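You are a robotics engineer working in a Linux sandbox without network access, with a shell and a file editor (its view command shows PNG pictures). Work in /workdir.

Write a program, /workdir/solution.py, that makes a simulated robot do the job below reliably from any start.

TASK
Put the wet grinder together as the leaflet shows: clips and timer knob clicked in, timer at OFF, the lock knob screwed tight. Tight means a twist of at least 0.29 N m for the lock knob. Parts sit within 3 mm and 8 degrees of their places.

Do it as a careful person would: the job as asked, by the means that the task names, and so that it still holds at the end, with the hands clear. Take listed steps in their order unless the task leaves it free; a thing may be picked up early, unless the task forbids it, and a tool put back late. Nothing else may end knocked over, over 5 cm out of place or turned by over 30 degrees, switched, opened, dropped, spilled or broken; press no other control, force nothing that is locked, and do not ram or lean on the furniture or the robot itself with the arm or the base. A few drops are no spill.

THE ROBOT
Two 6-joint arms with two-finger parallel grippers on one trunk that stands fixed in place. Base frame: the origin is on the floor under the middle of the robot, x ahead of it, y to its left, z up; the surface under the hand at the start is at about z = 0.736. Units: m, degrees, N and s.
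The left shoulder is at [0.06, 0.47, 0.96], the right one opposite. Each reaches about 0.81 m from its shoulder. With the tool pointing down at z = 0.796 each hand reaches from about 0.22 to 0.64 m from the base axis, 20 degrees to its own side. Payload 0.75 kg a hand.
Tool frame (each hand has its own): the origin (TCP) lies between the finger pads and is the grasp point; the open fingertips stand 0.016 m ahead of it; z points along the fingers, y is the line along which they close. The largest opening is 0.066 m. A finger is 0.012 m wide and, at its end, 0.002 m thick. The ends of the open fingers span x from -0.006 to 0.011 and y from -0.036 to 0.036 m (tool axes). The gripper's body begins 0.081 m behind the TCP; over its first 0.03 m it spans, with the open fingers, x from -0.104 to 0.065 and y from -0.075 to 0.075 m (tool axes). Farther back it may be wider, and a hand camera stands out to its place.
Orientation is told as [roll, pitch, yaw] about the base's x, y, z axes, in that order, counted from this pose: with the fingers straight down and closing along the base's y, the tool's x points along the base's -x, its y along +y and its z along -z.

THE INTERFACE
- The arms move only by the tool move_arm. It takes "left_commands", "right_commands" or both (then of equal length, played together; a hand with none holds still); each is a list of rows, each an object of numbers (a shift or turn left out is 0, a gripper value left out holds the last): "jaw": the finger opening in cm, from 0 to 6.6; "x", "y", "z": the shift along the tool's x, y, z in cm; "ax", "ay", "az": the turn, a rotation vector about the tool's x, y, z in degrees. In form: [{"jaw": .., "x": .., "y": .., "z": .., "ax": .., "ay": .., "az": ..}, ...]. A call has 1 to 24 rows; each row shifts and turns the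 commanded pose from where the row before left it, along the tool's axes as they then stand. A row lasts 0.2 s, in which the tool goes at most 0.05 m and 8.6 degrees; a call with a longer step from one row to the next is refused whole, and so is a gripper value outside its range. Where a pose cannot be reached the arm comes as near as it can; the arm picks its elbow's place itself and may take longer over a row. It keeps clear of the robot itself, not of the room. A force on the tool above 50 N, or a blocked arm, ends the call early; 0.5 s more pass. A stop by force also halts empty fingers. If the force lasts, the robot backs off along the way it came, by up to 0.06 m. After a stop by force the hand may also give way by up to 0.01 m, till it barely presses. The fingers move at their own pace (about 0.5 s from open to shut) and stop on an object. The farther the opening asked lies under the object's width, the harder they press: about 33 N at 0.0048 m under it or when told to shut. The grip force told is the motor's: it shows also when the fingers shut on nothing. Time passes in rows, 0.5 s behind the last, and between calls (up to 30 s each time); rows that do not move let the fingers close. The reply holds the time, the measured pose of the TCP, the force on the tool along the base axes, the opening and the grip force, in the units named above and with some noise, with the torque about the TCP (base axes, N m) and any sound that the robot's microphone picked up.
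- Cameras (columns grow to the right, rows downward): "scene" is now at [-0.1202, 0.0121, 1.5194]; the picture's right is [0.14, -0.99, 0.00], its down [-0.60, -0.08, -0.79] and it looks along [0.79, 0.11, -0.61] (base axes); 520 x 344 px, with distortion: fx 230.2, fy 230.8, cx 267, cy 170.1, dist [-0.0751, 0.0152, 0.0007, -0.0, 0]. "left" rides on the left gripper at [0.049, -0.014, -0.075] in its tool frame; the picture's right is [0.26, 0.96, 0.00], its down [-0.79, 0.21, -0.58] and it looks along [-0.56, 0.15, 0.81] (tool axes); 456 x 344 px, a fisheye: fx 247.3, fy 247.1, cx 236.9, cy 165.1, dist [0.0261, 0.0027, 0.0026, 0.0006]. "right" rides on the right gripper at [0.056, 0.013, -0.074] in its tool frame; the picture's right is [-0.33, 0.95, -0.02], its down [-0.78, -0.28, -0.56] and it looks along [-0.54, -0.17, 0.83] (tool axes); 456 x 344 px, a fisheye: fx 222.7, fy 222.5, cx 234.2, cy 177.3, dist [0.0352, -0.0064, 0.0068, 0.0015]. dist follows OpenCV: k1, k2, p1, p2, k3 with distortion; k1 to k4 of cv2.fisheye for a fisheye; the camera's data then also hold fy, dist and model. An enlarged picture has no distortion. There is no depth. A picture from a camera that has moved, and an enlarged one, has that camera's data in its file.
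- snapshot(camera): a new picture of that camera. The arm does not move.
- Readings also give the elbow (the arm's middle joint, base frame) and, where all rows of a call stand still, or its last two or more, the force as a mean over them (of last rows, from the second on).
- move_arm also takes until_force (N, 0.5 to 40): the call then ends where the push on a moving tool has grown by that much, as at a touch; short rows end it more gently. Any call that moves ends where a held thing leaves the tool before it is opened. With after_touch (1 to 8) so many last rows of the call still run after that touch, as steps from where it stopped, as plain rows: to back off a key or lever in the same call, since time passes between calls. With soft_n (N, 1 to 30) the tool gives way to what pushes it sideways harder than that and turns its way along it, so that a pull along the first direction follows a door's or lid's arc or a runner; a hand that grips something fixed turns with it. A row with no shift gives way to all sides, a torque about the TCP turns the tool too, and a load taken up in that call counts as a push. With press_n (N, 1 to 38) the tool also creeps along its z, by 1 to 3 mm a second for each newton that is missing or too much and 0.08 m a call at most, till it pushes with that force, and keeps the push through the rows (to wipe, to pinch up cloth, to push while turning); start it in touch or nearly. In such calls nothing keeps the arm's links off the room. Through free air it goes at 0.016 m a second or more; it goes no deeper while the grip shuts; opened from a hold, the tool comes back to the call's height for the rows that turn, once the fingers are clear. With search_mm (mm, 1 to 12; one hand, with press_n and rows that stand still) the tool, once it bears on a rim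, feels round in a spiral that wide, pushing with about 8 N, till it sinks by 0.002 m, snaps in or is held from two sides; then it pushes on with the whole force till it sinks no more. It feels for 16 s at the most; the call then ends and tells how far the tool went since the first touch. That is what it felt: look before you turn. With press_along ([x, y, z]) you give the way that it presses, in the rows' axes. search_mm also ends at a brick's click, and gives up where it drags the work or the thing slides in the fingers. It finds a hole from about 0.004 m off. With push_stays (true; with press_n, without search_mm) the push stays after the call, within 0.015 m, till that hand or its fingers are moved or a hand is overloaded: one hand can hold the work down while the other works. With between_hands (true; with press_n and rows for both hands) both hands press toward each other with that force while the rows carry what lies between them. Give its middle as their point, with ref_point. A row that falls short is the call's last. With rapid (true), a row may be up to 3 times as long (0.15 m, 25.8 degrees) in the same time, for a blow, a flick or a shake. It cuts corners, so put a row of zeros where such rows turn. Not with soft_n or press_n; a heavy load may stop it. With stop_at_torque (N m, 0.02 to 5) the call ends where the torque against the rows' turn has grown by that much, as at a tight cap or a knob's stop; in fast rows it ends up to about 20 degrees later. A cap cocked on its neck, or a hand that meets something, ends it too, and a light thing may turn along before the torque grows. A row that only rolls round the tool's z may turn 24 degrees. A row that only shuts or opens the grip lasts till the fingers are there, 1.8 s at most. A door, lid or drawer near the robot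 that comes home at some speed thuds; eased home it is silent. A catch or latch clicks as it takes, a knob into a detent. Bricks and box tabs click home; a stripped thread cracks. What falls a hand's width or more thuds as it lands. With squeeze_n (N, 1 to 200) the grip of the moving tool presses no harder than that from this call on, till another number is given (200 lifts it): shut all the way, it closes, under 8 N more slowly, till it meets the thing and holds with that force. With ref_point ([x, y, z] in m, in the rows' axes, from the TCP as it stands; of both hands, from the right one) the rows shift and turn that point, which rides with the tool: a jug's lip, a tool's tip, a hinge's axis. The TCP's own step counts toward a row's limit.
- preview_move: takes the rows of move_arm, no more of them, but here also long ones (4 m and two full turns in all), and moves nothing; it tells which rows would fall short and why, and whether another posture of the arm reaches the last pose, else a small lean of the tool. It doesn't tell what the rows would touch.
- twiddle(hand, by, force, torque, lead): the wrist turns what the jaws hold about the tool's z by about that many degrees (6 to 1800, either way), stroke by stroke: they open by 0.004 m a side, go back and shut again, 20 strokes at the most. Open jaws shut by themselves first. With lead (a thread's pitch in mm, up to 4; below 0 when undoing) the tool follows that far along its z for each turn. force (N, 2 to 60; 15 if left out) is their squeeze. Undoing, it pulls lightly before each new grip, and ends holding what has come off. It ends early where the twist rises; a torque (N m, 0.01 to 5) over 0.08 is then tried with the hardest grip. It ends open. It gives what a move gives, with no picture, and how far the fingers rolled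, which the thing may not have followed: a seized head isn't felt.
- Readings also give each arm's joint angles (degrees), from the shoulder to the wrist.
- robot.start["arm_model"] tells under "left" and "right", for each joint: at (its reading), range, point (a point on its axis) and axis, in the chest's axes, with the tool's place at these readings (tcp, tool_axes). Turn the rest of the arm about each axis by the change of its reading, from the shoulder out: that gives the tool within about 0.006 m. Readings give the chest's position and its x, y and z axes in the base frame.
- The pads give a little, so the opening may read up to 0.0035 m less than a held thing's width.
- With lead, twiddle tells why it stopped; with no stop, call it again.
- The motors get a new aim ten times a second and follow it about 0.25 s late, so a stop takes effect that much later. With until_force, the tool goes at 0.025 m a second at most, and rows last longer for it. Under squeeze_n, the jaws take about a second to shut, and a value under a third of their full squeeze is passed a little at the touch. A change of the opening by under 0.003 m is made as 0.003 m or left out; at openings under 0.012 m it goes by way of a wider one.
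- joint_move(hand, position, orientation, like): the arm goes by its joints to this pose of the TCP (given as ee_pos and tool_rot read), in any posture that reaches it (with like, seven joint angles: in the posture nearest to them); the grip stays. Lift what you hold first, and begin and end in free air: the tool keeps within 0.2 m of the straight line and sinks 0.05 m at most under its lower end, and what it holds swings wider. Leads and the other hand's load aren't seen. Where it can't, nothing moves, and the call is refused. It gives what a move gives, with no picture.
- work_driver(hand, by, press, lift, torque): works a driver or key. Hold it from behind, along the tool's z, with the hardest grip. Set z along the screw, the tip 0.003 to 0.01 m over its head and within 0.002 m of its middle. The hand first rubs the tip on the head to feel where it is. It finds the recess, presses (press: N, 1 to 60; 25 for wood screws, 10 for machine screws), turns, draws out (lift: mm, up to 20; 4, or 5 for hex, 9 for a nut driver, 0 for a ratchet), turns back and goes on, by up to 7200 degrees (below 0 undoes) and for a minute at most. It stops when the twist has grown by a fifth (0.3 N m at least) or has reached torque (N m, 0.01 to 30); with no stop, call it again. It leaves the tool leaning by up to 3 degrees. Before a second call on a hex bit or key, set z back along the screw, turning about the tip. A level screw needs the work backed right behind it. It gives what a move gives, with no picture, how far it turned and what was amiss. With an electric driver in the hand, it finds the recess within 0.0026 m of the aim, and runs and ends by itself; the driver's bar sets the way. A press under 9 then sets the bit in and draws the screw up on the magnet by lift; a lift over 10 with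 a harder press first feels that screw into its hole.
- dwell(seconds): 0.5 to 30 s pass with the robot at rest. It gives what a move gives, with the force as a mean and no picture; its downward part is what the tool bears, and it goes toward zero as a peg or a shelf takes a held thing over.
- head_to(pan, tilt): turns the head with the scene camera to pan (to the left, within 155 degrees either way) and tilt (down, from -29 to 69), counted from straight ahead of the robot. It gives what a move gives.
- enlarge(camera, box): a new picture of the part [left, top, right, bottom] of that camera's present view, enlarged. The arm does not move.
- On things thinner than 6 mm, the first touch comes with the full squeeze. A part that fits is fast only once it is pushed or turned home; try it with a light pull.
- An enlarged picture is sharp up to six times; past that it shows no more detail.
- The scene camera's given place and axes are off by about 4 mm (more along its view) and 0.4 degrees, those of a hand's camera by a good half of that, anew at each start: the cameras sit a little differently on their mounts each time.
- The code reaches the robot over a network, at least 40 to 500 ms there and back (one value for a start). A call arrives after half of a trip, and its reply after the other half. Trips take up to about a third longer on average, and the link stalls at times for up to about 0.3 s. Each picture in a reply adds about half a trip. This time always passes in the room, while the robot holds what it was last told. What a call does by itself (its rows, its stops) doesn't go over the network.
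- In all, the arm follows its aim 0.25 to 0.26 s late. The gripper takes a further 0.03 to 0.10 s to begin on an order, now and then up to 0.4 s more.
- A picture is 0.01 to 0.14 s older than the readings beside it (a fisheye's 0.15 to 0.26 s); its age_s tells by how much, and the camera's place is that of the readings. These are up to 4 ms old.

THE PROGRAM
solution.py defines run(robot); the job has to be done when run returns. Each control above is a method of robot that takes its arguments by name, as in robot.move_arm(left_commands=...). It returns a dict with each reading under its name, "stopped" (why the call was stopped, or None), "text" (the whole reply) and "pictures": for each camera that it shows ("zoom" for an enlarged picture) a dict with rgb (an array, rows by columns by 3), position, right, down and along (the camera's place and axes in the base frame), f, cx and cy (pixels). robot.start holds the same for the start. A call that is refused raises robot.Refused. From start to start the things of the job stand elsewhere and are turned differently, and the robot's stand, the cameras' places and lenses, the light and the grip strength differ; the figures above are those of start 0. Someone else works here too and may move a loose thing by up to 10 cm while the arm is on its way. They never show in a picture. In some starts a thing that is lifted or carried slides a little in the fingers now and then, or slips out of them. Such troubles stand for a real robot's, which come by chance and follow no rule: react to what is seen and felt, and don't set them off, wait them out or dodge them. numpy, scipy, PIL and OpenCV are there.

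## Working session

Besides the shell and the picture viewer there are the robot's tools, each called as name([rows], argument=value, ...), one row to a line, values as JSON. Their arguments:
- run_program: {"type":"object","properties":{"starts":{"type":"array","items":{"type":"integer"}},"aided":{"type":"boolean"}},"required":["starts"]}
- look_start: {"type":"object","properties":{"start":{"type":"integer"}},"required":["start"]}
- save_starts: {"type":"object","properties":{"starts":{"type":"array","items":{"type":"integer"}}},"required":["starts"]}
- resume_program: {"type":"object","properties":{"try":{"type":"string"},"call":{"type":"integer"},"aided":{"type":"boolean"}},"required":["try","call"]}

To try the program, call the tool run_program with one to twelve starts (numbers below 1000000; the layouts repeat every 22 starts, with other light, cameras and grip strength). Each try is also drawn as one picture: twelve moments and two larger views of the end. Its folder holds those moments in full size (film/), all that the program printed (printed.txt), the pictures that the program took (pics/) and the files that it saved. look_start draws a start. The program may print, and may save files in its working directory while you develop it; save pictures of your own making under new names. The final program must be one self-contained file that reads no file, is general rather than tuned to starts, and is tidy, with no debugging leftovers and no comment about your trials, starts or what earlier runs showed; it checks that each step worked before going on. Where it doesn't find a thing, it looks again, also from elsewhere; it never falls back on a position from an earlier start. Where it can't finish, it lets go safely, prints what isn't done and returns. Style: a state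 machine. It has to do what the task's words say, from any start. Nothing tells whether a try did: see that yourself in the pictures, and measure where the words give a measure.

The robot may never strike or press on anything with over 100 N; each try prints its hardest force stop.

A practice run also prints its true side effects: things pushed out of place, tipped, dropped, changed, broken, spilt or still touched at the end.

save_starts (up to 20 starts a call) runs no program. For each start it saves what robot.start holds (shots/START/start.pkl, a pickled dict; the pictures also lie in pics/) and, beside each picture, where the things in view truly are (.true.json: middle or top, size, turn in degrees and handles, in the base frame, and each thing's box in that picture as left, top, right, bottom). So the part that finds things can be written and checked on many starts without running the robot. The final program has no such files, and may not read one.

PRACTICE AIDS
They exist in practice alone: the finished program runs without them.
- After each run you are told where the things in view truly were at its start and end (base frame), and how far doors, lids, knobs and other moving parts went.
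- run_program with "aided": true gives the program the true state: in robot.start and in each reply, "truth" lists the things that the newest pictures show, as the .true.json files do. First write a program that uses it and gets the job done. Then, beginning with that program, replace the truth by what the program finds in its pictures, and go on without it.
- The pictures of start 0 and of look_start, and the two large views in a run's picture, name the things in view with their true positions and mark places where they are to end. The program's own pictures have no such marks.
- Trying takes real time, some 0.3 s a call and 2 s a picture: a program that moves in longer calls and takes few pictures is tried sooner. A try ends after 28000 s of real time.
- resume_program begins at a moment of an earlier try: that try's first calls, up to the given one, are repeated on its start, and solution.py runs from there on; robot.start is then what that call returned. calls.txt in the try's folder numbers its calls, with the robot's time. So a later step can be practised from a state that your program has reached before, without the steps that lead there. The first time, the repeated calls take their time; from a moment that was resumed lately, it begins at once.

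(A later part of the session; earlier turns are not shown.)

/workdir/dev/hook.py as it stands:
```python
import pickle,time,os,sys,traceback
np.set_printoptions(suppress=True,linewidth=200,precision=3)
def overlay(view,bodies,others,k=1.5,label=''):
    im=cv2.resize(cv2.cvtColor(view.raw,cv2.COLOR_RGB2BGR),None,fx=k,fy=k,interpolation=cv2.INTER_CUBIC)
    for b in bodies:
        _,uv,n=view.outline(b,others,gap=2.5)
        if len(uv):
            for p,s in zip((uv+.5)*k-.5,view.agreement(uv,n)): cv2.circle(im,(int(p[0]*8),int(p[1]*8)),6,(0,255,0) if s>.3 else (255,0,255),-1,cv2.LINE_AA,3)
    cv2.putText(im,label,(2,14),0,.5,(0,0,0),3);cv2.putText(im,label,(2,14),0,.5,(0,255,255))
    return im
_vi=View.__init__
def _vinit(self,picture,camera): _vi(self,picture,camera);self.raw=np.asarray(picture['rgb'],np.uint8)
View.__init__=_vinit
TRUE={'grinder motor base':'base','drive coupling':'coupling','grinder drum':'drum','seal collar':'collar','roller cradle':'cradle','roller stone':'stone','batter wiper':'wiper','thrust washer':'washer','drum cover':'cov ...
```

```bash
cd /workdir && cp solution.py /tmp/tidy_088.py && cat /tmp/x.py && python tools/build.py dev/hook.py dev/dbg.py /tmp/x.py && ls runs | tail -8 && df -h /workdir | tail -1
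```

```text
STOP=lambda s,p:False
2926 lines, longest 320
086_start238
086_start239
087_start220
088_start240
088_start243
088_start244
088_start245
088_start246
/dev/vda        252G   15G   67G  19% /
```

View /workdir/runs/088_start243/film.png

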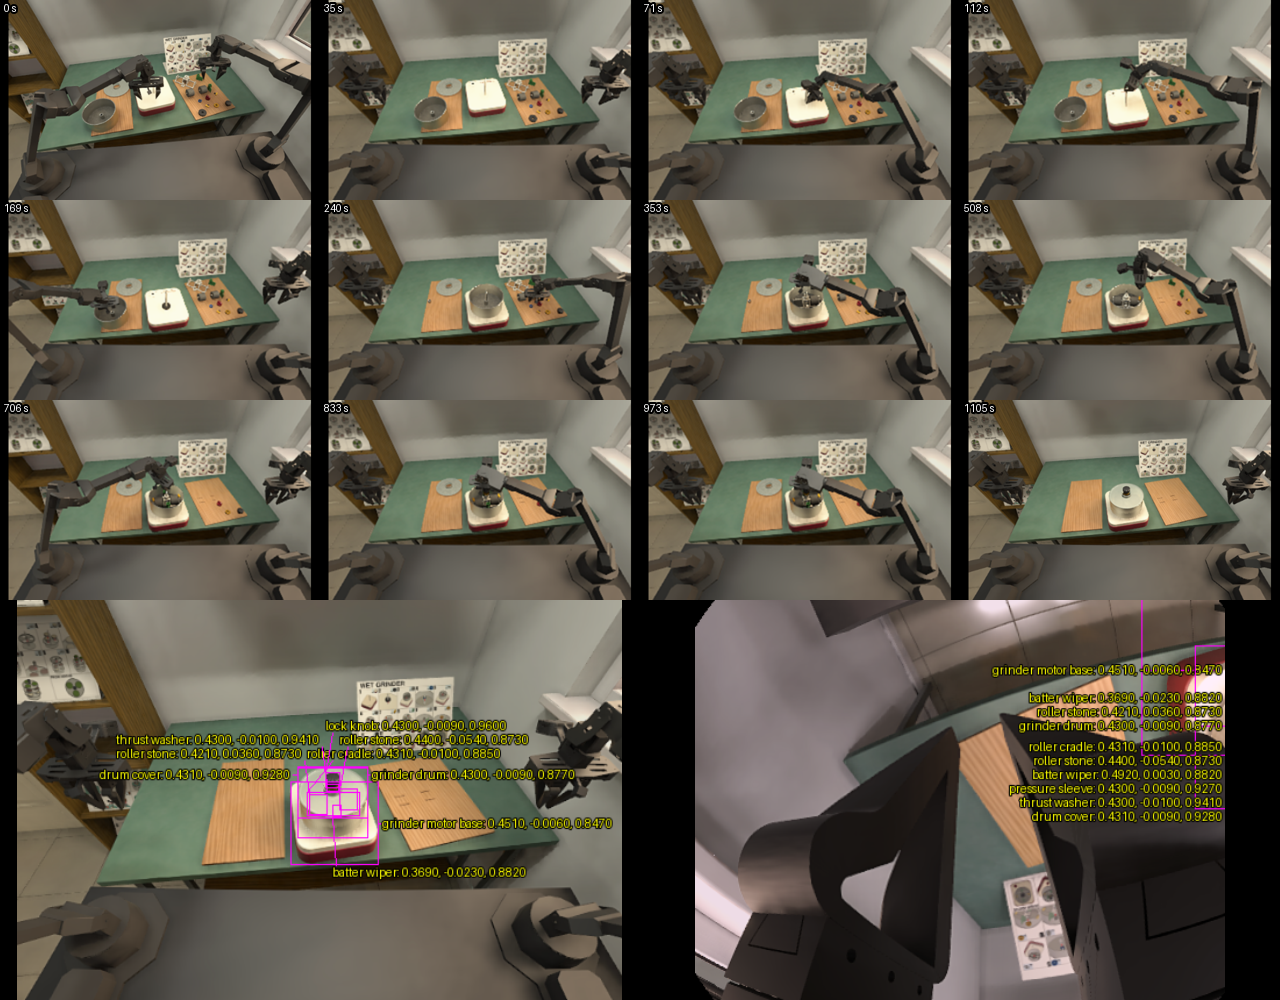

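run_program(starts=[240,247,248,249,250,251,252])

```text
start 240: the program ran to its end; ended at 1833 s after 867 calls; force stops 5, the hardest at 50 N; side effects: none; picture: runs/089_start240/film.png
truly, at the start (base frame, m): grinder motor base middle [0.566, -0.02, 0.843], turned -78.0 degrees; drive coupling middle [0.417, -0.205, 0.753], turned -47.0 degrees; grinder drum middle [0.388, 0.289, 0.792], turned 112.0 degrees; seal collar middle [0.405, -0.272, 0.752], turned 162.0 degrees; roller cradle middle [0.689, -0.275, 0.778], turned -69.0 degrees; roller stone middle [0.573, -0.208, 0.774], turned 97.0 degrees; batter wiper middle [0.716, -0.414, 0.768], turned -175.0 degrees; roller stone middle [0.578, -0.325, 0.774], turned 92.0 degrees; batter wiper middle [0.612, -0.418, 0.768], turned -153.0 degrees; pressure sleeve middle [0.551, 0.395, 0.758], turned -71.0 degrees; thrust washer middle [0.447, -0.341, 0.752], turned -125.0 degrees; drum cover middle [0.749, 0.274, 0.761], turned -33.0 degrees; axle clip middle [0.501, -0.235, 0.752], turned -176.0 degrees; axle clip middle [0.488, -0.307, 0.759], turned 91.0 degrees; lock knob middle [0.415, -0.433, 0.761], turned -52.0 degrees; timer knob middle [0.508, -0.365, 0.759], turned -103.0 degrees
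truly, at the end (base frame, m): grinder motor base middle [0.442, -0.008, 0.843], turned -75.0 degrees; grinder drum middle [0.462, -0.003, 0.872], turned 40.0 degrees; seal collar middle [0.462, -0.003, 0.88], turned 151.0 degrees; roller cradle middle [0.462, -0.003, 0.88], turned 105.0 degrees; roller stone middle [0.451, 0.039, 0.868], turned -75.0 degrees; batter wiper middle [0.52, 0.013, 0.877], turned -75.0 degrees; roller stone middle [0.474, -0.045, 0.868], turned -75.0 degrees; batter wiper middle [0.403, -0.019, 0.877], turned 105.0 degrees; pressure sleeve middle [0.462, -0.002, 0.92], turned -138.0 degrees; thrust washer middle [0.462, -0.003, 0.933], turned -53.0 degrees; drum cover middle [0.462, -0.003, 0.92], turned -9.0 degrees; axle clip middle [0.481, -0.072, 0.886], turned 105.0 degrees; axle clip middle [0.443, 0.066, 0.886], turned -76.0 degrees; lock knob middle [0.462, -0.003, 0.951], turned -33.0 degrees; timer knob middle [0.365, -0.093, 0.831], turned -74.0 degrees
the collar is not where it was
The grinder is put together.
left: []

start 247: the program ran to its end; ended at 1039 s after 511 calls; force stops 0; side effects: none; picture: runs/089_start247/film.png
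truly, at the start (base frame, m): grinder motor base middle [0.476, 0.059, 0.849], turned -82.0 degrees; drive coupling middle [0.325, -0.155, 0.761], turned 99.0 degrees; grinder drum middle [0.365, 0.288, 0.797], turned 142.0 degrees; seal collar middle [0.382, -0.225, 0.76], turned 6.0 degrees; roller cradle middle [0.589, -0.176, 0.786], turned 85.0 degrees; roller stone middle [0.485, -0.153, 0.782], turned 97.0 degrees; batter wiper middle [0.631, -0.323, 0.776], turned -105.0 degrees; roller stone middle [0.501, -0.276, 0.782], turned 109.0 degrees; batter wiper middle [0.477, -0.361, 0.776], turned 105.0 degrees; thrust washer middle [0.352, -0.321, 0.759], turned 130.0 degrees; drum cover middle [0.645, 0.331, 0.767], turned 97.0 degrees; axle clip middle [0.419, -0.195, 0.76], turned 138.0 degrees; axle clip middle [0.383, -0.145, 0.76], turned 11.0 degrees; lock knob middle [0.375, -0.377, 0.769], turned -115.0 degrees; timer knob middle [0.407, -0.316, 0.767], turned 57.0 degrees; parts board middle [0.497, -0.252, 0.752], turned -83.0 degrees
truly, at the end (base frame, m): grinder motor base middle [0.37, 0.023, 0.849], turned -85.0 degrees; grinder drum middle [0.39, 0.025, 0.877], turned 126.0 degrees; seal collar middle [0.39, 0.025, 0.886], turned 70.0 degrees; roller cradle middle [0.39, 0.025, 0.885], turned 96.0 degrees; roller stone middle [0.385, 0.069, 0.874], turned 96.0 degrees; batter wiper middle [0.45, 0.032, 0.882], turned -85.0 degrees; roller stone middle [0.394, -0.017, 0.874], turned 96.0 degrees; batter wiper middle [0.33, 0.019, 0.882], turned 96.0 degrees; pressure sleeve middle [0.391, 0.025, 0.925], turned 21.0 degrees; thrust washer middle [0.391, 0.025, 0.939], turned -147.0 degrees; drum cover middle [0.39, 0.026, 0.926], turned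 52.0 degrees; axle clip middle [0.397, -0.045, 0.892], turned 95.0 degrees; axle clip middle [0.383, 0.096, 0.892], turned -84.0 degrees; lock knob middle [0.391, 0.025, 0.956], turned -44.0 degrees; timer knob middle [0.28, -0.046, 0.837], turned -83.0 degrees; parts board middle [0.457, 0.318, 0.749], turned -83.0 degrees
The grinder is put together.
left: []

start 248: the program ran to its end; ended at 1202 s after 633 calls; force stops 0; side effects: none; picture: runs/089_start248/film.png
truly, at the start (base frame, m): grinder motor base middle [0.469, 0.034, 0.851], turned -97.0 degrees; drive coupling middle [0.359, -0.156, 0.76], turned -79.0 degrees; grinder drum middle [0.37, 0.333, 0.797], turned -3.0 degrees; seal collar middle [0.354, -0.204, 0.759], turned -84.0 degrees; roller cradle middle [0.626, -0.222, 0.786], turned 87.0 degrees; roller stone middle [0.517, -0.18, 0.781], turned 85.0 degrees; batter wiper middle [0.591, -0.354, 0.775], turned -31.0 degrees; roller stone middle [0.512, -0.263, 0.782], turned 73.0 degrees; batter wiper middle [0.514, -0.352, 0.775], turned -151.0 degrees; pressure sleeve middle [0.52, 0.407, 0.763], turned -145.0 degrees; thrust washer middle [0.353, -0.278, 0.759], turned -29.0 degrees; drum cover middle [0.617, 0.299, 0.765], turned 138.0 degrees; axle clip middle [0.437, -0.161, 0.759], turned -45.0 degrees; axle clip middle [0.442, -0.289, 0.759], turned -41.0 degrees; lock knob middle [0.344, -0.393, 0.768], turned -172.0 degrees; timer knob middle [0.414, -0.326, 0.766], turned -5.0 degrees
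truly, at the end (base frame, m): grinder motor base middle [0.396, 0.016, 0.851], turned -100.0 degrees; grinder drum middle [0.417, 0.012, 0.879], turned -30.0 degrees; seal collar middle [0.417, 0.012, 0.888], turned -106.0 degrees; roller cradle middle [0.417, 0.012, 0.888], turned 79.0 degrees; roller stone middle [0.425, 0.055, 0.876], turned 78.0 degrees; batter wiper middle [0.357, 0.024, 0.885], turned 80.0 degrees; roller stone middle [0.408, -0.03, 0.876], turned 79.0 degrees; batter wiper middle [0.477, 0.0, 0.885], turned -101.0 degrees; pressure sleeve middle [0.416, 0.012, 0.928], turned 167.0 degrees; thrust washer middle [0.416, 0.012, 0.942], turned 51.0 degrees; drum cover middle [0.417, 0.013, 0.929], turned 109.0 degrees; axle clip middle [0.403, -0.058, 0.894], turned 83.0 degrees; axle clip middle [0.431, 0.083, 0.894], turned 86.0 degrees; lock knob middle [0.417, 0.012, 0.96], turned -38.0 degrees; timer knob middle [0.288, -0.028, 0.838], turned -101.0 degrees; parts board middle [0.51, 0.322, 0.748], turned -90.0 degrees
The grinder is put together.
left: []

start 249: the program ran to its end; ended at 1178 s after 505 calls; force stops 0; side effects: none; picture: runs/089_start249/film.png
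truly, at the start (base frame, m): grinder motor base middle [0.574, 0.039, 0.842], turned 86.0 degrees; drive coupling middle [0.418, -0.191, 0.752], turned 61.0 degrees; grinder drum middle [0.397, 0.275, 0.79], turned 10.0 degrees; seal collar middle [0.416, -0.269, 0.751], turned 128.0 degrees; roller cradle middle [0.681, -0.268, 0.777], turned -81.0 degrees; roller stone middle [0.569, -0.224, 0.774], turned 89.0 degrees; batter wiper middle [0.676, -0.412, 0.767], turned 173.0 degrees; roller stone middle [0.555, -0.31, 0.773], turned 82.0 degrees; batter wiper middle [0.481, -0.332, 0.767], turned 49.0 degrees; pressure sleeve middle [0.529, 0.416, 0.756], turned -174.0 degrees; thrust washer middle [0.389, -0.3, 0.751], turned -71.0 degrees; drum cover middle [0.629, 0.339, 0.759], turned -143.0 degrees; axle clip middle [0.485, -0.211, 0.758], turned 34.0 degrees; axle clip middle [0.454, -0.224, 0.751], turned 52.0 degrees; lock knob middle [0.402, -0.381, 0.76], turned 76.0 degrees; timer knob middle [0.447, -0.352, 0.758], turned -13.0 degrees
truly, at the end (base frame, m): grinder motor base middle [0.442, -0.011, 0.842], turned 86.0 degrees; grinder drum middle [0.422, -0.009, 0.87], turned -51.0 degrees; roller cradle middle [0.422, -0.009, 0.878], turned -92.0 degrees; roller stone middle [0.424, 0.035, 0.867], turned 88.0 degrees; batter wiper middle [0.362, -0.007, 0.875], turned 88.0 degrees; roller stone middle [0.421, -0.051, 0.867], turned 88.0 degrees; batter wiper middle [0.482, -0.012, 0.875], turned -93.0 degrees; pressure sleeve middle [0.422, -0.01, 0.918], turned 113.0 degrees; thrust washer middle [0.422, -0.009, 0.931], turned -94.0 degrees; drum cover middle [0.422, -0.01, 0.918], turned 165.0 degrees; axle clip middle [0.42, -0.08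, 0.884], turned 88.0 degrees; axle clip middle [0.425, 0.061, 0.884], turned -92.0 degrees; lock knob middle [0.422, -0.009, 0.949], turned -33.0 degrees; timer knob middle [0.542, 0.044, 0.83], turned 86.0 degrees
The grinder is put together.
left: []

start 250: the program ran to its end; ended at 1284 s after 547 calls; force stops 0; side effects: none; picture: runs/089_start250/film.png
truly, at the start (base frame, m): grinder motor base middle [0.497, 0.112, 0.855], turned -98.0 degrees; drive coupling middle [0.358, -0.126, 0.761], turned 24.0 degrees; grinder drum middle [0.321, 0.399, 0.8], turned -99.0 degrees; seal collar middle [0.336, -0.192, 0.76], turned -81.0 degrees; roller cradle middle [0.645, -0.142, 0.788], turned -169.0 degrees; roller stone middle [0.516, -0.098, 0.783], turned 95.0 degrees; batter wiper middle [0.595, -0.259, 0.777], turned -146.0 degrees; roller stone middle [0.526, -0.195, 0.783], turned -85.0 degrees; batter wiper middle [0.518, -0.266, 0.777], turned -89.0 degrees; pressure sleeve middle [0.507, 0.493, 0.765], turned 1.0 degrees; thrust washer middle [0.346, -0.24, 0.76], turned 54.0 degrees; drum cover middle [0.624, 0.417, 0.768], turned 46.0 degrees; axle clip middle [0.441, -0.11, 0.767], turned 23.0 degrees; axle clip middle [0.435, -0.148, 0.76], turned 124.0 degrees; lock knob middle [0.372, -0.323, 0.77], turned -164.0 degrees; timer knob middle [0.42, -0.249, 0.768], turned 15.0 degrees
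truly, at the end (base frame, m): grinder motor base middle [0.376, 0.089, 0.855], turned -102.0 degrees; grinder drum middle [0.398, 0.084, 0.884], turned -132.0 degrees; seal collar middle [0.397, 0.084, 0.893], turned 80.0 degrees; roller cradle middle [0.397, 0.084, 0.893], turned -103.0 degrees; roller stone middle [0.387, 0.04, 0.881], turned 77.0 degrees; batter wiper middle [0.458, 0.07, 0.89], turned -103.0 degrees; roller stone middle [0.408, 0.129, 0.881], turned 77.0 degrees; batter wiper middle [0.336, 0.098, 0.89], turned 77.0 degrees; pressure sleeve middle [0.397, 0.084, 0.934], turned -38.0 degrees; thrust washer middle [0.398, 0.084, 0.948], turned -16.0 degrees; drum cover middle [0.398, 0.084, 0.935], turned 1.0 degrees; axle clip middle [0.381, 0.012, 0.899], turned -104.0 degrees; axle clip middle [0.414, 0.156, 0.899], turned -104.0 degrees; lock knob middle [0.397, 0.084, 0.967], turned 147.0 degrees; timer knob middle [0.265, 0.047, 0.842], turned -102.0 degrees; parts board middle [0.493, 0.403, 0.751], turned -85.0 degrees
the sleeve is not where it was
The grinder is put together.
left: []

start 251: the program ran to its end; ended at 925 s after 468 calls; force stops 0; side effects: none; picture: runs/089_start251/film.png
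truly, at the start (base frame, m): grinder motor base middle [0.464, -0.025, 0.851], turned -105.0 degrees; drive coupling middle [0.319, -0.24, 0.756], turned 156.0 degrees; grinder drum middle [0.374, 0.299, 0.795], turned -61.0 degrees; seal collar middle [0.306, -0.312, 0.755], turned 138.0 degrees; roller cradle middle [0.594, -0.287, 0.783], turned 132.0 degrees; roller stone middle [0.47, -0.258, 0.778], turned 94.0 degrees; batter wiper middle [0.614, -0.399, 0.772], turned 120.0 degrees; roller stone middle [0.475, -0.333, 0.779], turned 80.0 degrees; batter wiper middle [0.425, -0.375, 0.772], turned 2.0 degrees; pressure sleeve middle [0.509, 0.346, 0.76], turned -59.0 degrees; thrust washer middle [0.301, -0.396, 0.755], turned -64.0 degrees; drum cover middle [0.64, 0.259, 0.763], turned -22.0 degrees; axle clip middle [0.368, -0.277, 0.762], turned 25.0 degrees; axle clip middle [0.404, -0.306, 0.762], turned 40.0 degrees; lock knob middle [0.331, -0.439, 0.765], turned 145.0 degrees; timer knob middle [0.365, -0.399, 0.763], turned -122.0 degrees
truly, at the end (base frame, m): grinder motor base middle [0.388, -0.011, 0.851], turned -104.0 degrees; grinder drum middle [0.409, -0.016, 0.881], turned -40.0 degrees; roller cradle middle [0.409, -0.016, 0.89], turned -104.0 degrees; roller stone middle [0.398, -0.06, 0.878], turned 77.0 degrees; batter wiper middle [0.471, -0.031, 0.887], turned -103.0 degrees; roller stone middle [0.421, 0.03, 0.878], turned -103.0 degrees; batter wiper middle [0.348, 0.0, 0.887], turned 76.0 degrees; pressure sleeve middle [0.409, -0.016, 0.932], turned -74.0 degrees; thrust washer middle [0.409, -0.016, 0.946], turned 43.0 degrees; drum cover middle [0.41, -0.016, 0.933], turned -54.0 degrees; axle clip middle [0.392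, -0.089, 0.897], turned 69.0 degrees; axle clip middle [0.427, 0.057, 0.897], turned -103.0 degrees; lock knob middle [0.409, -0.016, 0.965], turned -121.0 degrees; timer knob middle [0.274, -0.05, 0.839], turned -102.0 degrees; parts board middle [0.474, -0.347, 0.747], turned -86.0 degrees
The grinder is put together.
left: []

start 252: the program ran to its end; ended at 1118 s after 570 calls; force stops 1, the hardest at 50 N; side effects: none; picture: runs/089_start252/film.png
truly, at the start (base frame, m): grinder motor base middle [0.532, -0.067, 0.852], turned -90.0 degrees; drive coupling middle [0.289, -0.261, 0.758], turned -79.0 degrees; grinder drum middle [0.417, 0.165, 0.796], turned -160.0 degrees; seal collar middle [0.399, -0.34, 0.757], turned -58.0 degrees; roller cradle middle [0.587, -0.307, 0.784], turned -89.0 degrees; roller stone middle [0.476, -0.287, 0.78], turned 92.0 degrees; batter wiper middle [0.575, -0.447, 0.773], turned -107.0 degrees; roller stone middle [0.48, -0.366, 0.78], turned 87.0 degrees; batter wiper middle [0.453, -0.462, 0.773], turned -15.0 degrees; pressure sleeve middle [0.542, 0.299, 0.761], turned -18.0 degrees; thrust washer middle [0.336, -0.428, 0.756], turned 48.0 degrees; drum cover middle [0.742, 0.2, 0.764], turned 23.0 degrees; axle clip middle [0.419, -0.266, 0.757], turned 96.0 degrees; axle clip middle [0.312, -0.387, 0.757], turned 136.0 degrees; lock knob middle [0.28, -0.474, 0.756], turned 120.0 degrees; timer knob middle [0.382, -0.433, 0.764], turned 40.0 degrees
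truly, at the end (base frame, m): grinder motor base middle [0.378, -0.091, 0.852], turned -89.0 degrees; grinder drum middle [0.4, -0.091, 0.882], turned -153.0 degrees; roller cradle middle [0.4, -0.091, 0.891], turned -92.0 degrees; roller stone middle [0.398, -0.136, 0.879], turned -92.0 degrees; batter wiper middle [0.337, -0.089, 0.888], turned 88.0 degrees; roller stone middle [0.402, -0.047, 0.879], turned -92.0 degrees; batter wiper middle [0.463, -0.093, 0.888], turned -92.0 degrees; pressure sleeve middle [0.4, -0.091, 0.933], turned -127.0 degrees; thrust washer middle [0.4, -0.091, 0.947], turned 69.0 degrees; drum cover middle [0.4, -0.092, 0.933], turned -55.0 degrees; axle clip middle [0.397, -0.166, 0.898], turned 87.0 degrees; axle clip middle [0.403, -0.016, 0.898], turned -90.0 degrees; lock knob middle [0.399, -0.091, 0.966], turned 50.0 degrees; timer knob middle [0.278, -0.158, 0.84], turned -91.0 degrees; parts board middle [0.48, -0.388, 0.749], turned -88.0 degrees
the left arm was stopped: stopped in row 10 (left hand): the force on the tool passed its limit at 50 N (the readings are from after the stop); the commanded pose is now the measured one
the right arm does not reach that far
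the right arm does not reach that far
the lock knob does not find the thread
the right arm does not reach that far
The grinder is put together.
left: []
```

```bash
cd /workdir && cat tools/sum.py | head -40; for s in 240 247 248 249 250 251 252; do echo "== $s"; grep " screw " runs/089_start$s/log.txt | tail -2 | cut -c1-160; grep -n "passed its limit\|was stopped" runs/089_start$s/log.txt | cut -c1-150 | head -6; done
```

```text
# short account of runs: retries, stops
import sys,glob,pickle,re
for d in [d for a in sys.argv[1:] for d in sorted(glob.glob('/workdir/runs/'+a+'*'))]:
    L=pickle.load(open(d+'/calls.pkl','rb'));stops=[n for n,k,kw,r in L if r.get('stopped')];out=[];st=''
    for l in open(d+'/log.txt'):
        w=l.split();n=int(w[0])
        while stops and stops[0]<=n: out.append('STOP%d(%s)'%(stops.pop(0),st))
        if w[2]=='==': st=w[3]+' '+w[4]
        if w[2]=='==' and w[3] in('put_back','draw_near','find','examine','steady_cradle'): out.append('%d:%s'%(n,st))
        if w[2]=='insert' and w[3]!='0': out.append('%d:%s#%s'%(n,st.split()[1],w[3]))
        if w[2]=='TROUBLE' and 'stopped' not in l: out.append('%d:!%s'%(n,' '.join(w[4:11])))
        if w[2]=='screw': last=' '.join(w[3:])
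    print(d.split('/')[-1],' '.join(out),'| screw',globals().pop('last',None))
== 240
804 1703s screw -75.0 0.28 0.31 23.4 -0.021
810 1714s screw -40.0 0.51 0.31 30.4 -0.044
279:270 553s the right arm was stopped: stopped in row 2 (right hand): the force on the tool 
315:318 648s the left arm was stopped: stopped in row 2 (left hand): the force on the tool pa
351:363 733s the right arm was stopped: stopped in row 2 (right hand): the force on the tool 
543:571 1148s the right arm was stopped: stopped in row 2 (right hand): the force on the tool 
800:832 1774s the left arm was stopped: stopped in row 7 (left hand): the force on the tool pa
== 247
457 946s screw -40.0 0.405 0.245 30.4 -0.012
462 955s screw -40.0 0.775 0.245 39.5 -0.148
== 248
583 1119s screw -75.0 0.0 0.31 18 -0.292
589 1130s screw -75.0 0.44 0.31 23.4 -0.422
== 249
440 1041s screw -75.0 -0.01 0.24 18 0.174
446 1054s screw -75.0 0.45 0.24 23.4 0.191
== 250
491 1170s screw -75.0 0.13 0.09 23.4 -0.697
496 1180s screw -40.0 0.77 0.09 30.4 -0.89
== 251
416 838s screw -75.0 0.12 0.24 18 -0.317
422 849s screw -75.0 0.58 0.24 23.4 -0.469
== 252
504 997s screw -75.0 0.11 0.085 34 -0.866
509 1007s screw -75.0 1.1 0.085 44.2 -1.0
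69:74 124s TROUBLE the left arm was stopped: stopped in row 10 (left hand): the force on the tool passed its limit at 50 N (the readings are from afte
```

```bash
cd /workdir && cat src/20_models.py
```

```text
# ---------------------------------------------------------------- the gripper

FINGERTIP = np.array([2.3, 0, 17.1]) * MM
WIDEST = 66 * MM

FINGERS = {s: Shape(loft((17.1, -2.6, 7.2, s * 0.2, s * 1.4), (-35, -21.2, 17.3, s * 5.5, s * 24.7)),
                    loft((-35, -21.2, 17.3, s * 5.5, s * 24.7), (-62, -31, 20, s * 6.5, s * 24.7),
                         (-78, -31, 20, s * 6.5, s * 24.7), drawn=False),
                    Round(6.2, 24.7, 22, at=(12.9, 0, -62.7), axes=rot_x(-s * np.pi / 2), drawn=False))
           for s in (-1, 1)}


def palm_shape(camera):
    """The gripper behind its fingers, with the hand camera that stands out to the given place."""
    x, y, z = camera / MM
    bracket = loft((-92, -106, -100, -24, 24), (-108, -114, -56, -24, 24), (-140, -114, -30, -24, 24), drawn=False)
    return Shape(bracket, *[box(*sides, drawn=False) for sides in (
        (-40, 24, -76, 76, -108, -81), (-60, 30, -30, 30, -160, -108), (-40, 40, -45, 45, -240, -160),
        (24, x + 12, y - 12, y + 12, z - 24, z + 8))])


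DECK = Shape(box(-300, 185, -620, 620, 400, 845, drawn=False))


# ---------------------------------------------------------------- the grinder

BASE_TOP, SHAFT_TIP, BOARD = 81.8, 215.7, 10.0
SHAFT = np.outer(np.arange(SHAFT_TIP - 3, BASE_TOP, -8), UP) * MM
STUB = (-120.2, -63.4, BASE_TOP)
DRUM_FLOOR = 13.0
TOPS = {"base": BASE_TOP, "drum": DRUM_FLOOR, "cover": 9.0}  # the levels on parts at which other things can lie
UPRIGHT, ACROSS, UPSIDE_DOWN = np.eye(3), rot_y(np.pi / 2), rot_x(np.pi)
ALLOWANCES = {"stone": pose((MM, 0, 0)),  # its axle has to pass the cradle's hub
              "clip": pose((-0.5 * MM, 0, 0)) @ about(0.012 * UP, rot_y(-3 * DEG))}  # it is to lean on its stone and not away


def base_shape():
    return Shape(cushion(-155.3, 112.3, 117.5, 41, [(57.5, 0), (78, 0), (79.9, 0.5), (81.3, 1.9), (BASE_TOP, 3.8)]),
                 cushion(-157.7, 114.7, 120, 43.5, [(0, 0), (55, 0)], drawn=False),
                 Round(BASE_TOP, 200, 5.6), Round(200, 202.6, 5.6, 3.5), Round(202.6, SHAFT_TIP - 1.2, 3.5),
                 Round(SHAFT_TIP - 1.2, SHAFT_TIP, 3.5, 2.5),
                 Round(0, 0.5, 7.3, at=STUB), Round(0.5, 8.3, 2.7, at=STUB), Round(8.3, 9.3, 2.7, 1.7, at=STUB))


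def drum_shape():
    return Shape(Round(0, DRUM_FLOOR, 93.7, bore=6.8), Round(DRUM_FLOOR, 86, 93.7, bore=90.9), 
                 Round(86, 88, 95.7, bore=90.9), Round(DRUM_FLOOR, 47.5, 11.9, bore=6.8))


def cradle_shape():
    solids = [box(-14.5, 14.5, -14.5, 14.5, 38, 43.5), Round(43.5, 63, 12.6, bore=6.2)]
    for s in (-1, 1):
        y = s * 45.2
        solids += [box(-76, 76, s * 30.2, s * 35.2, 0, 6.9), box(-11.6, 11.6, s * 35.2, s * 55.8, 0, 6.9),
                   loft((6.9, -5.8, 5.8, y - 3.9, y + 3.9), (30.6, -5.8, 5.8, y - 3.9, y + 3.9),
                        (32.3, -5.1, 5.1, y - 3.1, y + 3.1))]
        for x0, x1, top in ((s * 70.3, s * 76, 37.8), (s * 14.5, s * 20.2, 43.5)):
            prong = [(5.4, 6.9), (5.4, top - 4), (6.6, top), (13.5, top), (18.9, 6.9)]
            solids += [box(x0, x1, -30.2, 30.2, 0, 6.9), box(x0, x1, -5.4, 5.4, 6.9, 12.8)]
            solids += [Block([(x, t * y, z) for x in (x0, x1) for y, z in prong]) for t in (-1, 1)]
    return Shape(*solids)


def stone_shape():
    return Shape(Round(-19.8, 19.8, 27.9, axes=ACROSS), Round(-22.1, -19.8, 25.6, 27.9, axes=ACROSS),
                 Round(19.8, 22.1, 27.9, 25.6, axes=ACROSS), Round(-30, 30, 4.8, axes=ACROSS))


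def clip_shape():
    return Shape(box(-4.8, 4.8, -12.5, 12.5, 12, 22.5),
                 loft((0, -2.4, 2.4, -4.1, 4.1), (1.5, -2.4, 2.4, -5, 5), (12, -2.4, 2.4, -5, 5)))


def wiper_shape():
    return Shape(box(-8.1, -4.1, -10, 10, 0, 42.1), box(4.1, 8.1, -10, 10, 0, 42.1),
                 box(-4.1, 4.1, -10, -6.1, 0, 42.1), box(-4.1, 4.1, 6.1, 10, 0, 42.1),
                 box(8.1, 42, -1.7, 1.7, 0, 33.9), box(8.1, 24, -7.5, 7.5, 0, 2.5))


def lock_shape():
    return Shape(Round(0, 14.7, 10.7), Round(14.7, 26.2, 19.6), Round(26.2, 28, 19.6, 13.8))


def cover_shape():
    return Shape(Round(0, 6.5, 89, bore=86, drawn=False), Round(6.5, 9, 96.2, bore=23.4), Round(9, 25, 26.5, bore=23.4))


def timer_shape():
    return Shape(Round(0, 10.4, 16.8), box(-15.4, 15.4, -5.3, 5.3, 10.4, 24.2), box(2.7, 13.5, -1.3, 1.3, 24.2, 24.4))


def ring_shape(radius, height):
    return Shape(Round(0, height, radius, bore=6.5))


class Hold:
    """The pose of a hand on a part: the fingers close on a point and lean about the line along which they close."""

    def __init__(self, point, width, lean, across=0, depth=5.5, cost=0.0):
        R = rot_z(across * DEG) @ rot_y(np.pi - lean * DEG)
        beyond = max(3.0, depth - 4 * abs(np.sin(lean * DEG))) * MM
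        self.point, self.width = np.array(point) * MM, width * MM
        self.T = pose(self.point + R @ (beyond * UP - FINGERTIP), R)
        self.cost = cost + (lean / 40) ** 2


def holds(point, width, lean, step=5, **how):
    return [Hold(point, width, a, **how) for a in np.arange(-lean, lean + 1, step)]


def clip_holds():
    """Holds on the ends of a clip's head; the slanting ones stay clear of what the clip may lie on."""
    slanting = [(a, np.cos(a * DEG), np.sin(a * DEG)) for a in (*range(8, 33, 4), *range(50, 131, 10))]
    return holds((0, 0, 19.5), 24.9, 16, 4, depth=4.5) + [
        Hold((s * (min(3.6 - 4.9 * abs(cos), 2.6) - 3 * sin), 0, 17.2 + 3.8 * cos), 24.9, s * a, depth=3,
             cost=20 * (a > 32))
        for a, cos, sin in slanting for s in (-1, 1)]


def wiper_holds():
    """Holds on the sides of a wiper's socket and, less firm, on its front and back above the blade."""
    return [h for across in (0, 180) for h in holds((0, 0, 34), 20, 50, across=across, depth=9)] + [
        Hold((0, -s * a / 12, 39), 16.2, a, 90 * s, depth=3, cost=2) for a in range(-50, 51, 10) for s in (-1, 1)]


CLIP_PRESSES = [Hold((np.clip(a, -3, 3), 0, 27.6), 0, a, depth=3, cost=(a / 4) ** 2) for a in range(-8, 9, 2)]
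KNOB_PRESSES = [Hold((0, 0, 31), 0, a, across, depth=3) for a in range(-40, 41, 10) for across in range(0, 360, 30)]


def turns(count, about_axis=rot_z):
    return [pose(R=about_axis(2 * np.pi * k / count)) for k in range(count)]


def place(x, y, z, yaw=0):
    return pose(np.array([x, y, z]) * MM, rot_z(yaw * DEG))


class Kind:
    """What is known of a kind of part before it is seen.

    alike: turns that leave it unchanged; rests: its ways of lying; on, seats: where it belongs;
    entry: the height (mm) over its seat at which it first meets what takes it;
    slack: the height (mm) from which it slides home by itself;
    proud: how high (mm) it may stand before it is pressed or screwed home; mass: in kg;
    tint: the share of it that surely shows in its colour, which is small where it mirrors its surroundings;
    berth: the room (mm) that the gripper's body needs around it while it handles the part.
    """

    def __init__(self, name, shape, colour, alike, grips=(), on=None, seats=(), entry=0.0, rests=(UPRIGHT,), slack=0.0,
                 proud=0.0, mass=0.02, tint=0.4, berth=5.0):
        self.name, self.shape, self.colour, self.alike = name, shape, colour, np.array(alike)
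        self.holds, self.on, self.seats, self.entry, self.mass = list(grips), on, seats, entry * MM, mass
        self.rests, self.slack, self.proud, self.tint = rests, slack * MM, proud, tint
        self.berth = berth * MM

    def period(self, rest):
        """The turn about the vertical, in degrees, after which it lies as before."""
        return next(a for a in (10, 180, 360) if np.isclose(rest @ self.alike[:, :3, :3], rot_z(a * DEG) @ rest).all((1, 2)).any())


def ring(name, colour, radius, height, level, grip, rests=(UPRIGHT,), **more):
    alike = turns(36) + [about(height / 2 * MM * UP, UPSIDE_DOWN) @ T for T in turns(36)]
    return Kind(name, ring_shape(radius, height), colour, alike, holds((0, 0, grip), 2 * radius, 30 + 30 * len(rests)),
                "base", [place(0, 0, level)], SHAFT_TIP - level, rests, **more)


def catalogue():
    """The kinds of parts in the order of the leaflet."""
    return [
        Kind("base", base_shape(), "white", turns(1), 
             [h for a in range(0, 360, 15) for h in holds((0, 0, BASE_TOP + 18), 11.2, 70, across=a, depth=14)], mass=2.5),
        ring("coupling", "dark", 25.6, 11.5, BASE_TOP, 8.0),
        Kind("drum", drum_shape(), "grey", turns(36), holds((0, 0, 41), 23.8, 40, 2.5, depth=10), "base",
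             [place(0, 0, 93.3)], SHAFT_TIP - 93.3, mass=1.4),
        ring("collar", "blue", 11.5, 9.5, 141, 7.5),
        Kind("cradle", cradle_shape(), "white", turns(2),
             [h for a in range(0, 180, 10) for h in holds((0, 0, 55), 25.2, 50, across=a, depth=7)], "base",
             [place(0, 0, 114.1, 90)], SHAFT_TIP - 150.5, mass=0.1),
        Kind("stone", stone_shape(), "grey", [a @ b for a in turns(2) for b in turns(90, rot_x)],
             holds((0, 0, 0), 55.8, 27, 3, depth=7), "cradle", [place(44.2, 0, 20), place(-44.2, 0, 20, 180)], 29,
             slack=10, mass=0.42),
        Kind("clip", clip_shape(), "yellow", turns(2), clip_holds(), "cradle",
             [place(73, 0, 26.4), place(-73, 0, 26.4, 180)], 12, [ACROSS, UPSIDE_DOWN, UPRIGHT], proud=4.5),
        Kind("wiper", wiper_shape(), "green", turns(1), wiper_holds(), "cradle",
             [place(0, 45.2, 6.9, 90), place(0, -45.2, 6.9, -90)], 26,
             [UPRIGHT, rot_x(np.pi / 2), rot_x(-np.pi / 2), ACROSS.T], slack=10),
        ring("sleeve", "grey", 10.5, 19.2, 177.3, 12, [UPRIGHT, ACROSS], tint=0.18),
        ring("washer", "yellow", 16.2, 8.6, 196.5, 7.2),
        Kind("lock knob", lock_shape(), "dark", turns(36), holds((0, 0, 20), 39.2, 45, depth=7), "base",
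             [place(0, 0, 205.1)], SHAFT_TIP - 205.1, proud=9),
        Kind("cover", cover_shape(), "white", turns(36), holds((0, 0, 18.5), 54.3, 50, depth=7), "base",
             [place(0, 0, 175)], 48, mass=0.1, tint=0.3),
        Kind("timer knob", timer_shape(), "red", turns(1),
             [h for a in (0, 180) for h in holds((0, 0, 19), 10.6, 60, across=a)]
             + [h for a in (90, 270) for h in holds((0, 0, 19), 31, 60, across=a, cost=0.5)], "base",
             [place(STUB[0], STUB[1], BASE_TOP + 2.4)], 7, proud=4.5, berth=12),
    ]
```

```bash
cd /workdir && for s in 240 247 248 249 250 251 252; do echo "== $s"; grep -E " clicked | seated clip" runs/089_start$s/log.txt | cut -c1-130; done; sed -n 1,140p src/50_scene.py
```

```text
== 240
208 446s seated clip True [0.9, -1.3, 0.3, 0.3, 0.2, -1.0]
219 462s clicked False True [1.2, -0.9, 0.8, 0.4, -0.5, -0.9]
249 515s clicked False True [0.4, -0.3, 3.6, -0.8, 1.2, -1.2]
274 557s clicked False True [-0.0, -0.2, 2.8, -1.0, 3.1, -1.3]
322 652s clicked False True [0.4, 0.2, 2.1, 0.3, 2.0, -0.6]
367 737s clicked False True [1.0, 0.2, 3.0, 0.4, 1.7, -0.4]
407 815s seated clip True [0.5, -1.4, 0.1, -0.1, 0.7, -2.7]
436 871s clicked False True [2.2, -0.7, 1.8, -1.0, 0.9, -0.7]
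464 923s clicked True True [2.2, 0.1, 3.9, -0.4, -0.7, -0.5]
517 1042s seated clip True [0.1, 0.5, 0.0, 0.2, 0.0, -5.3]
545 1098s clicked False True [0.6, 1.3, 0.6, 0.3, -0.6, -3.3]
575 1152s clicked True True [0.0, -0.2, 0.6, -0.1, -1.9, -0.4]
== 247
209 417s seated clip True [-0.468, 0.234, -0.063, 0.046, -0.133, 0.086]
248 500s seated clip True [1.1, 1.2, 0.0, 0.0, 0.1, -1.1]
256 516s clicked True True [0.5, -0.2, 0.4, 0.2, 1.5, -1.0]
== 248
205 415s seated clip True [-1.1, 0.4, 0.3, -0.0, 0.1, -0.5]
217 434s clicked False True [-0.5, -0.2, 1.0, -0.7, 0.4, 2.0]
234 461s clicked True True [-0.5, 0.3, 0.8, 0.2, 2.2, 3.4]
277 540s seated clip True [2.3, 0.7, -0.0, 0.1, -0.8, 0.6]
299 568s seated clip True [2.1, 1.1, -0.1, -0.0, -0.4, 0.4]
324 612s seated clip True [1.4, -1.0, -0.1, 0.2, 0.1, 1.7]
333 624s clicked False True [1.9, -0.2, 0.1, 0.7, -1.1, 4.5]
354 654s clicked True True [2.0, -0.9, -0.4, -2.0, -1.8, 6.4]
== 249
203 461s seated clip True [-0.3, -0.9, 0.1, -0.1, -0.1, -0.2]
214 483s clicked True True [0.365, -0.115, 0.248, 0.363, -0.16, 0.418]
233 522s seated clip True [0.6, -0.0, -0.0, -0.2, 0.2, 0.9]
239 532s clicked True True [0.839, 0.12, -0.274, -0.279, 0.318, 0.762]
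== 250
231 568s seated clip True [-0.3, 0.1, 2.6, -0.2, -0.0, -1.3]
238 580s clicked True True [1.7, -0.7, 0.9, -0.8, 0.4, -1.7]
279 668s seated clip True [1.2, -0.1, -0.1, -0.2, 0.0, 0.5]
== 251
191 381s seated clip True [-0.6, -0.0, 0.1, -0.2, -0.8, -5.6]
200 393s clicked True True [-0.7, -0.1, 0.2, -0.2, -0.7, -6.2]
221 426s seated clip True [-0.7, -0.3, -0.0, -0.2, -0.3, 1.1]
== 252
214 408s seated clip True [-1.7, -0.2, 0.0, -0.1, -0.4, -0.6]
220 416s clicked True True [-1.5, 0.4, 0.3, -0.0, -0.7, -0.9]
257 482s seated clip True [-0.1, -1.1, 1.7, -3.1, -2.3, 1.8]
267 500s clicked True True [1.5, -0.1, 0.8, 0.3, -4.2, 1.8]


# ---------------------------------------------------------------- finding things

CELL = 4 * MM
GRID = np.stack(np.meshgrid(np.arange(0.18, 0.92, CELL), np.arange(-0.64, 0.64, CELL), 0.0, indexing="ij"), -1)[:, :, 0]
CUBE = np.array([(x, y, z) for x in (-1, 1) for y in (-1, 1) for z in (-1, 1)])


class Palette:
    """Sorts colours by their log ratios of red and of blue to green."""
    NAMES = ("wood", "table", "grey", "yellow", "red", "blue", "green")

    def __init__(self):
        self.centres = np.array([(0.23, -0.45), (-0.16, -0.16), (0.03, -0.08), (0.27, -1.15), (0.85, -0.25),
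                                 (-0.42, 0.38), (-0.46, -0.55)])
        self.widths = np.array([(0.07, 0.1), (0.06, 0.08), (0.06, 0.08), (0.1, 0.3), (0.25, 0.3), (0.2, 0.2), (0.15, 0.15)])
        self.wood_light = 165.0

    def classify(self, rgb):
        tone = np.log(rgb + 5)
        hue = tone[..., [0, 2]] - tone[..., 1:2]
        odds = np.exp(-0.5 * (((hue[..., None, :] - self.centres) / self.widths) ** 2).sum(-1)) / self.widths.prod(1)
        return hue, odds / (odds.sum(-1, keepdims=True) + 1e-9)

    def adapt(self, rgb):
        """Takes on the light and the colour cast of a picture of the table."""
        rgb = rgb[rgb.max(-1) > 70]
        for _ in range(3):
            hue, shares = self.classify(rgb)
            for k in range(3):
                self.centres[k] = np.average(hue, axis=0, weights=shares[:, k] + 1e-9)
        self.wood_light = np.average(rgb.max(-1), weights=shares[:, 0] + 1e-9)

    def share(self, colour, rgb):
        if colour == "glare":
            return rgb[..., :2].min(-1) > 235
        shares = self.classify(rgb)[1]
        low, high = {"dark": (-1, 0.55), "grey": (0.2, 1.1), "white": (0.62, 9)}.get(colour, (None, None))
        if low is None:
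            return shares[..., self.NAMES.index(colour)]
        light = rgb.max(-1) / self.wood_light
        return shares[..., 2] * np.clip(0.5 + 4 * np.minimum(light - low, high - light), 0, 1)


class Eye:
    """A camera that takes whole and enlarged pictures."""

    def __init__(self, robot, name, camera):
        self.robot, self.name, self.camera = robot, name, camera
        self.lens = View(robot.start["pictures"][name], camera)
        self.palette = Palette()

    def whole(self):
        return View(self.robot.snapshot(camera=self.name)["pictures"][self.name], self.camera)

    def zoom(self, points):
        uv = self.lens.project(points)
        low = np.clip(uv.min(0), 0, self.lens.size - 30)
        high = np.clip(uv.max(0), low + 30, self.lens.size)
        reply = self.robot.enlarge(camera=self.name, box=np.r_[low, high].tolist())
        return View(reply["pictures"]["zoom"], self.camera)

    def close_up(self, point, radius):
        return self.zoom(point + radius * (CUBE * [1, 1, 0]) @ self.camera.world[:3, :3].T)


class Scene:
    """Where the table, the boards and the parts are."""

    def __init__(self, robot, belief, arms):
        self.robot, self.belief, self.arms = robot, belief, arms
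        self.parts = [Part(kind) for kind in catalogue() for _ in range(max(1, len(kind.seats)))]
        self.base, self.drum, self.cradle = (self.named(name)[0] for name in ("base", "drum", "cradle"))
        self.table = Body(Shape(box(100, 1200, -900, 900, -200, 0, drawn=False)))
        belief.put(self.table, None, pose((0, 0, 0.74)), spread((0, 0, 8), 0))
        self.deck = Body(DECK)
        self.boards = []
        self.helper = None  # the arm that holds the work down while the other works
        self.sides = {arm: self.table.at + (0.57, arm.sign * 0.29, 0) for arm in arms}
        self.front = None  # the table's near edge, as a line that gives x for y
        self.palette = Palette()
        self.head = Eye(robot, "scene", Frame())
        self.eyes = {arm: Eye(robot, arm.side, arm.camera) for arm in arms}

    def named(self, name):
        return [part for part in self.parts if part.name == name]

    def known(self, *without):
        return [part for part in self.parts if part.found and part not in without]

    def screens(self):
        """All that can stand in the way of a look."""
        return self.known() + [body for arm in self.arms for body in arm.fingers]

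    def obstacles(self, *without):
        hand = [self.helper.palm, *self.helper.fingers] if self.helper else []
        return self.known(*without) + self.boards + [self.table, self.deck] + hand

    def in_drum(self, point):
        return self.drum.done and np.linalg.norm((point - self.drum.at) * FLAT) < 0.09

    def supports(self, part):
        """What the part can lie on, from the table up, each with its height."""
        tops = [(self.table, 0)] + [(board, BOARD) for board in self.boards]
        tops += [(body, TOPS[body.name]) for body in self.known(part) if body.name in TOPS]
        return sorted(((body, body.point(top * MM * UP)[2]) for body, top in tops), key=lambda support: support[1])

    def ground(self, points, part=None, brink=3 * MM):
        """The points let down onto what is under them, or onto a board whose edge is nearer than the brink."""
        points = np.array(points, float)
        for body, height in self.supports(part):
            margin = brink if body in self.boards else 3 * MM
            points[body.distance(points * FLAT + (height - 4 * MM) * UP, margin + MM) < margin, 2] = height
        return points

    def grounded(self, part, T, eye):
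        """A pose moved along the line of sight onto the highest support that is then under it."""
        middle, bottom = apply(T, part.shape.middle), apply(T, part.cloud())[:, 2].min()
        for _, height in self.supports(part)[::-1]:
            shift = (middle - eye) * (height - bottom) / (middle - eye)[2]
            if abs(self.ground([middle + shift], part, part.footing)[0, 2] - height) < MM:
                break
        return shifted(T, shift)

    # the table and the boards

    def overview(self):
        return self.head.zoom(GRID[[0, -1]][:, [0, 160, -1]].reshape(-1, 3) + (self.table.at[2] + 0.02) * UP)

    def survey(self, pan):
        """Finds the base, which tells the table's height and the size of the parts, and then all else."""
        self.robot.head_to(pan=pan, tilt=47)
        told = camera_pose(self.robot.snapshot(camera="scene")["pictures"]["scene"])
        self.belief.put(self.head.camera, None, told, spread(5, 0.4))
        wide = self.overview()
        self.palette.adapt(sample(wide.rgb, wide.project(self.ground(GRID[30:140, 40:-40]))))
        self.map_table(wide)
        for wanted in ([self.base], self.parts):
            self.search(self.head, wide, wanted)
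```

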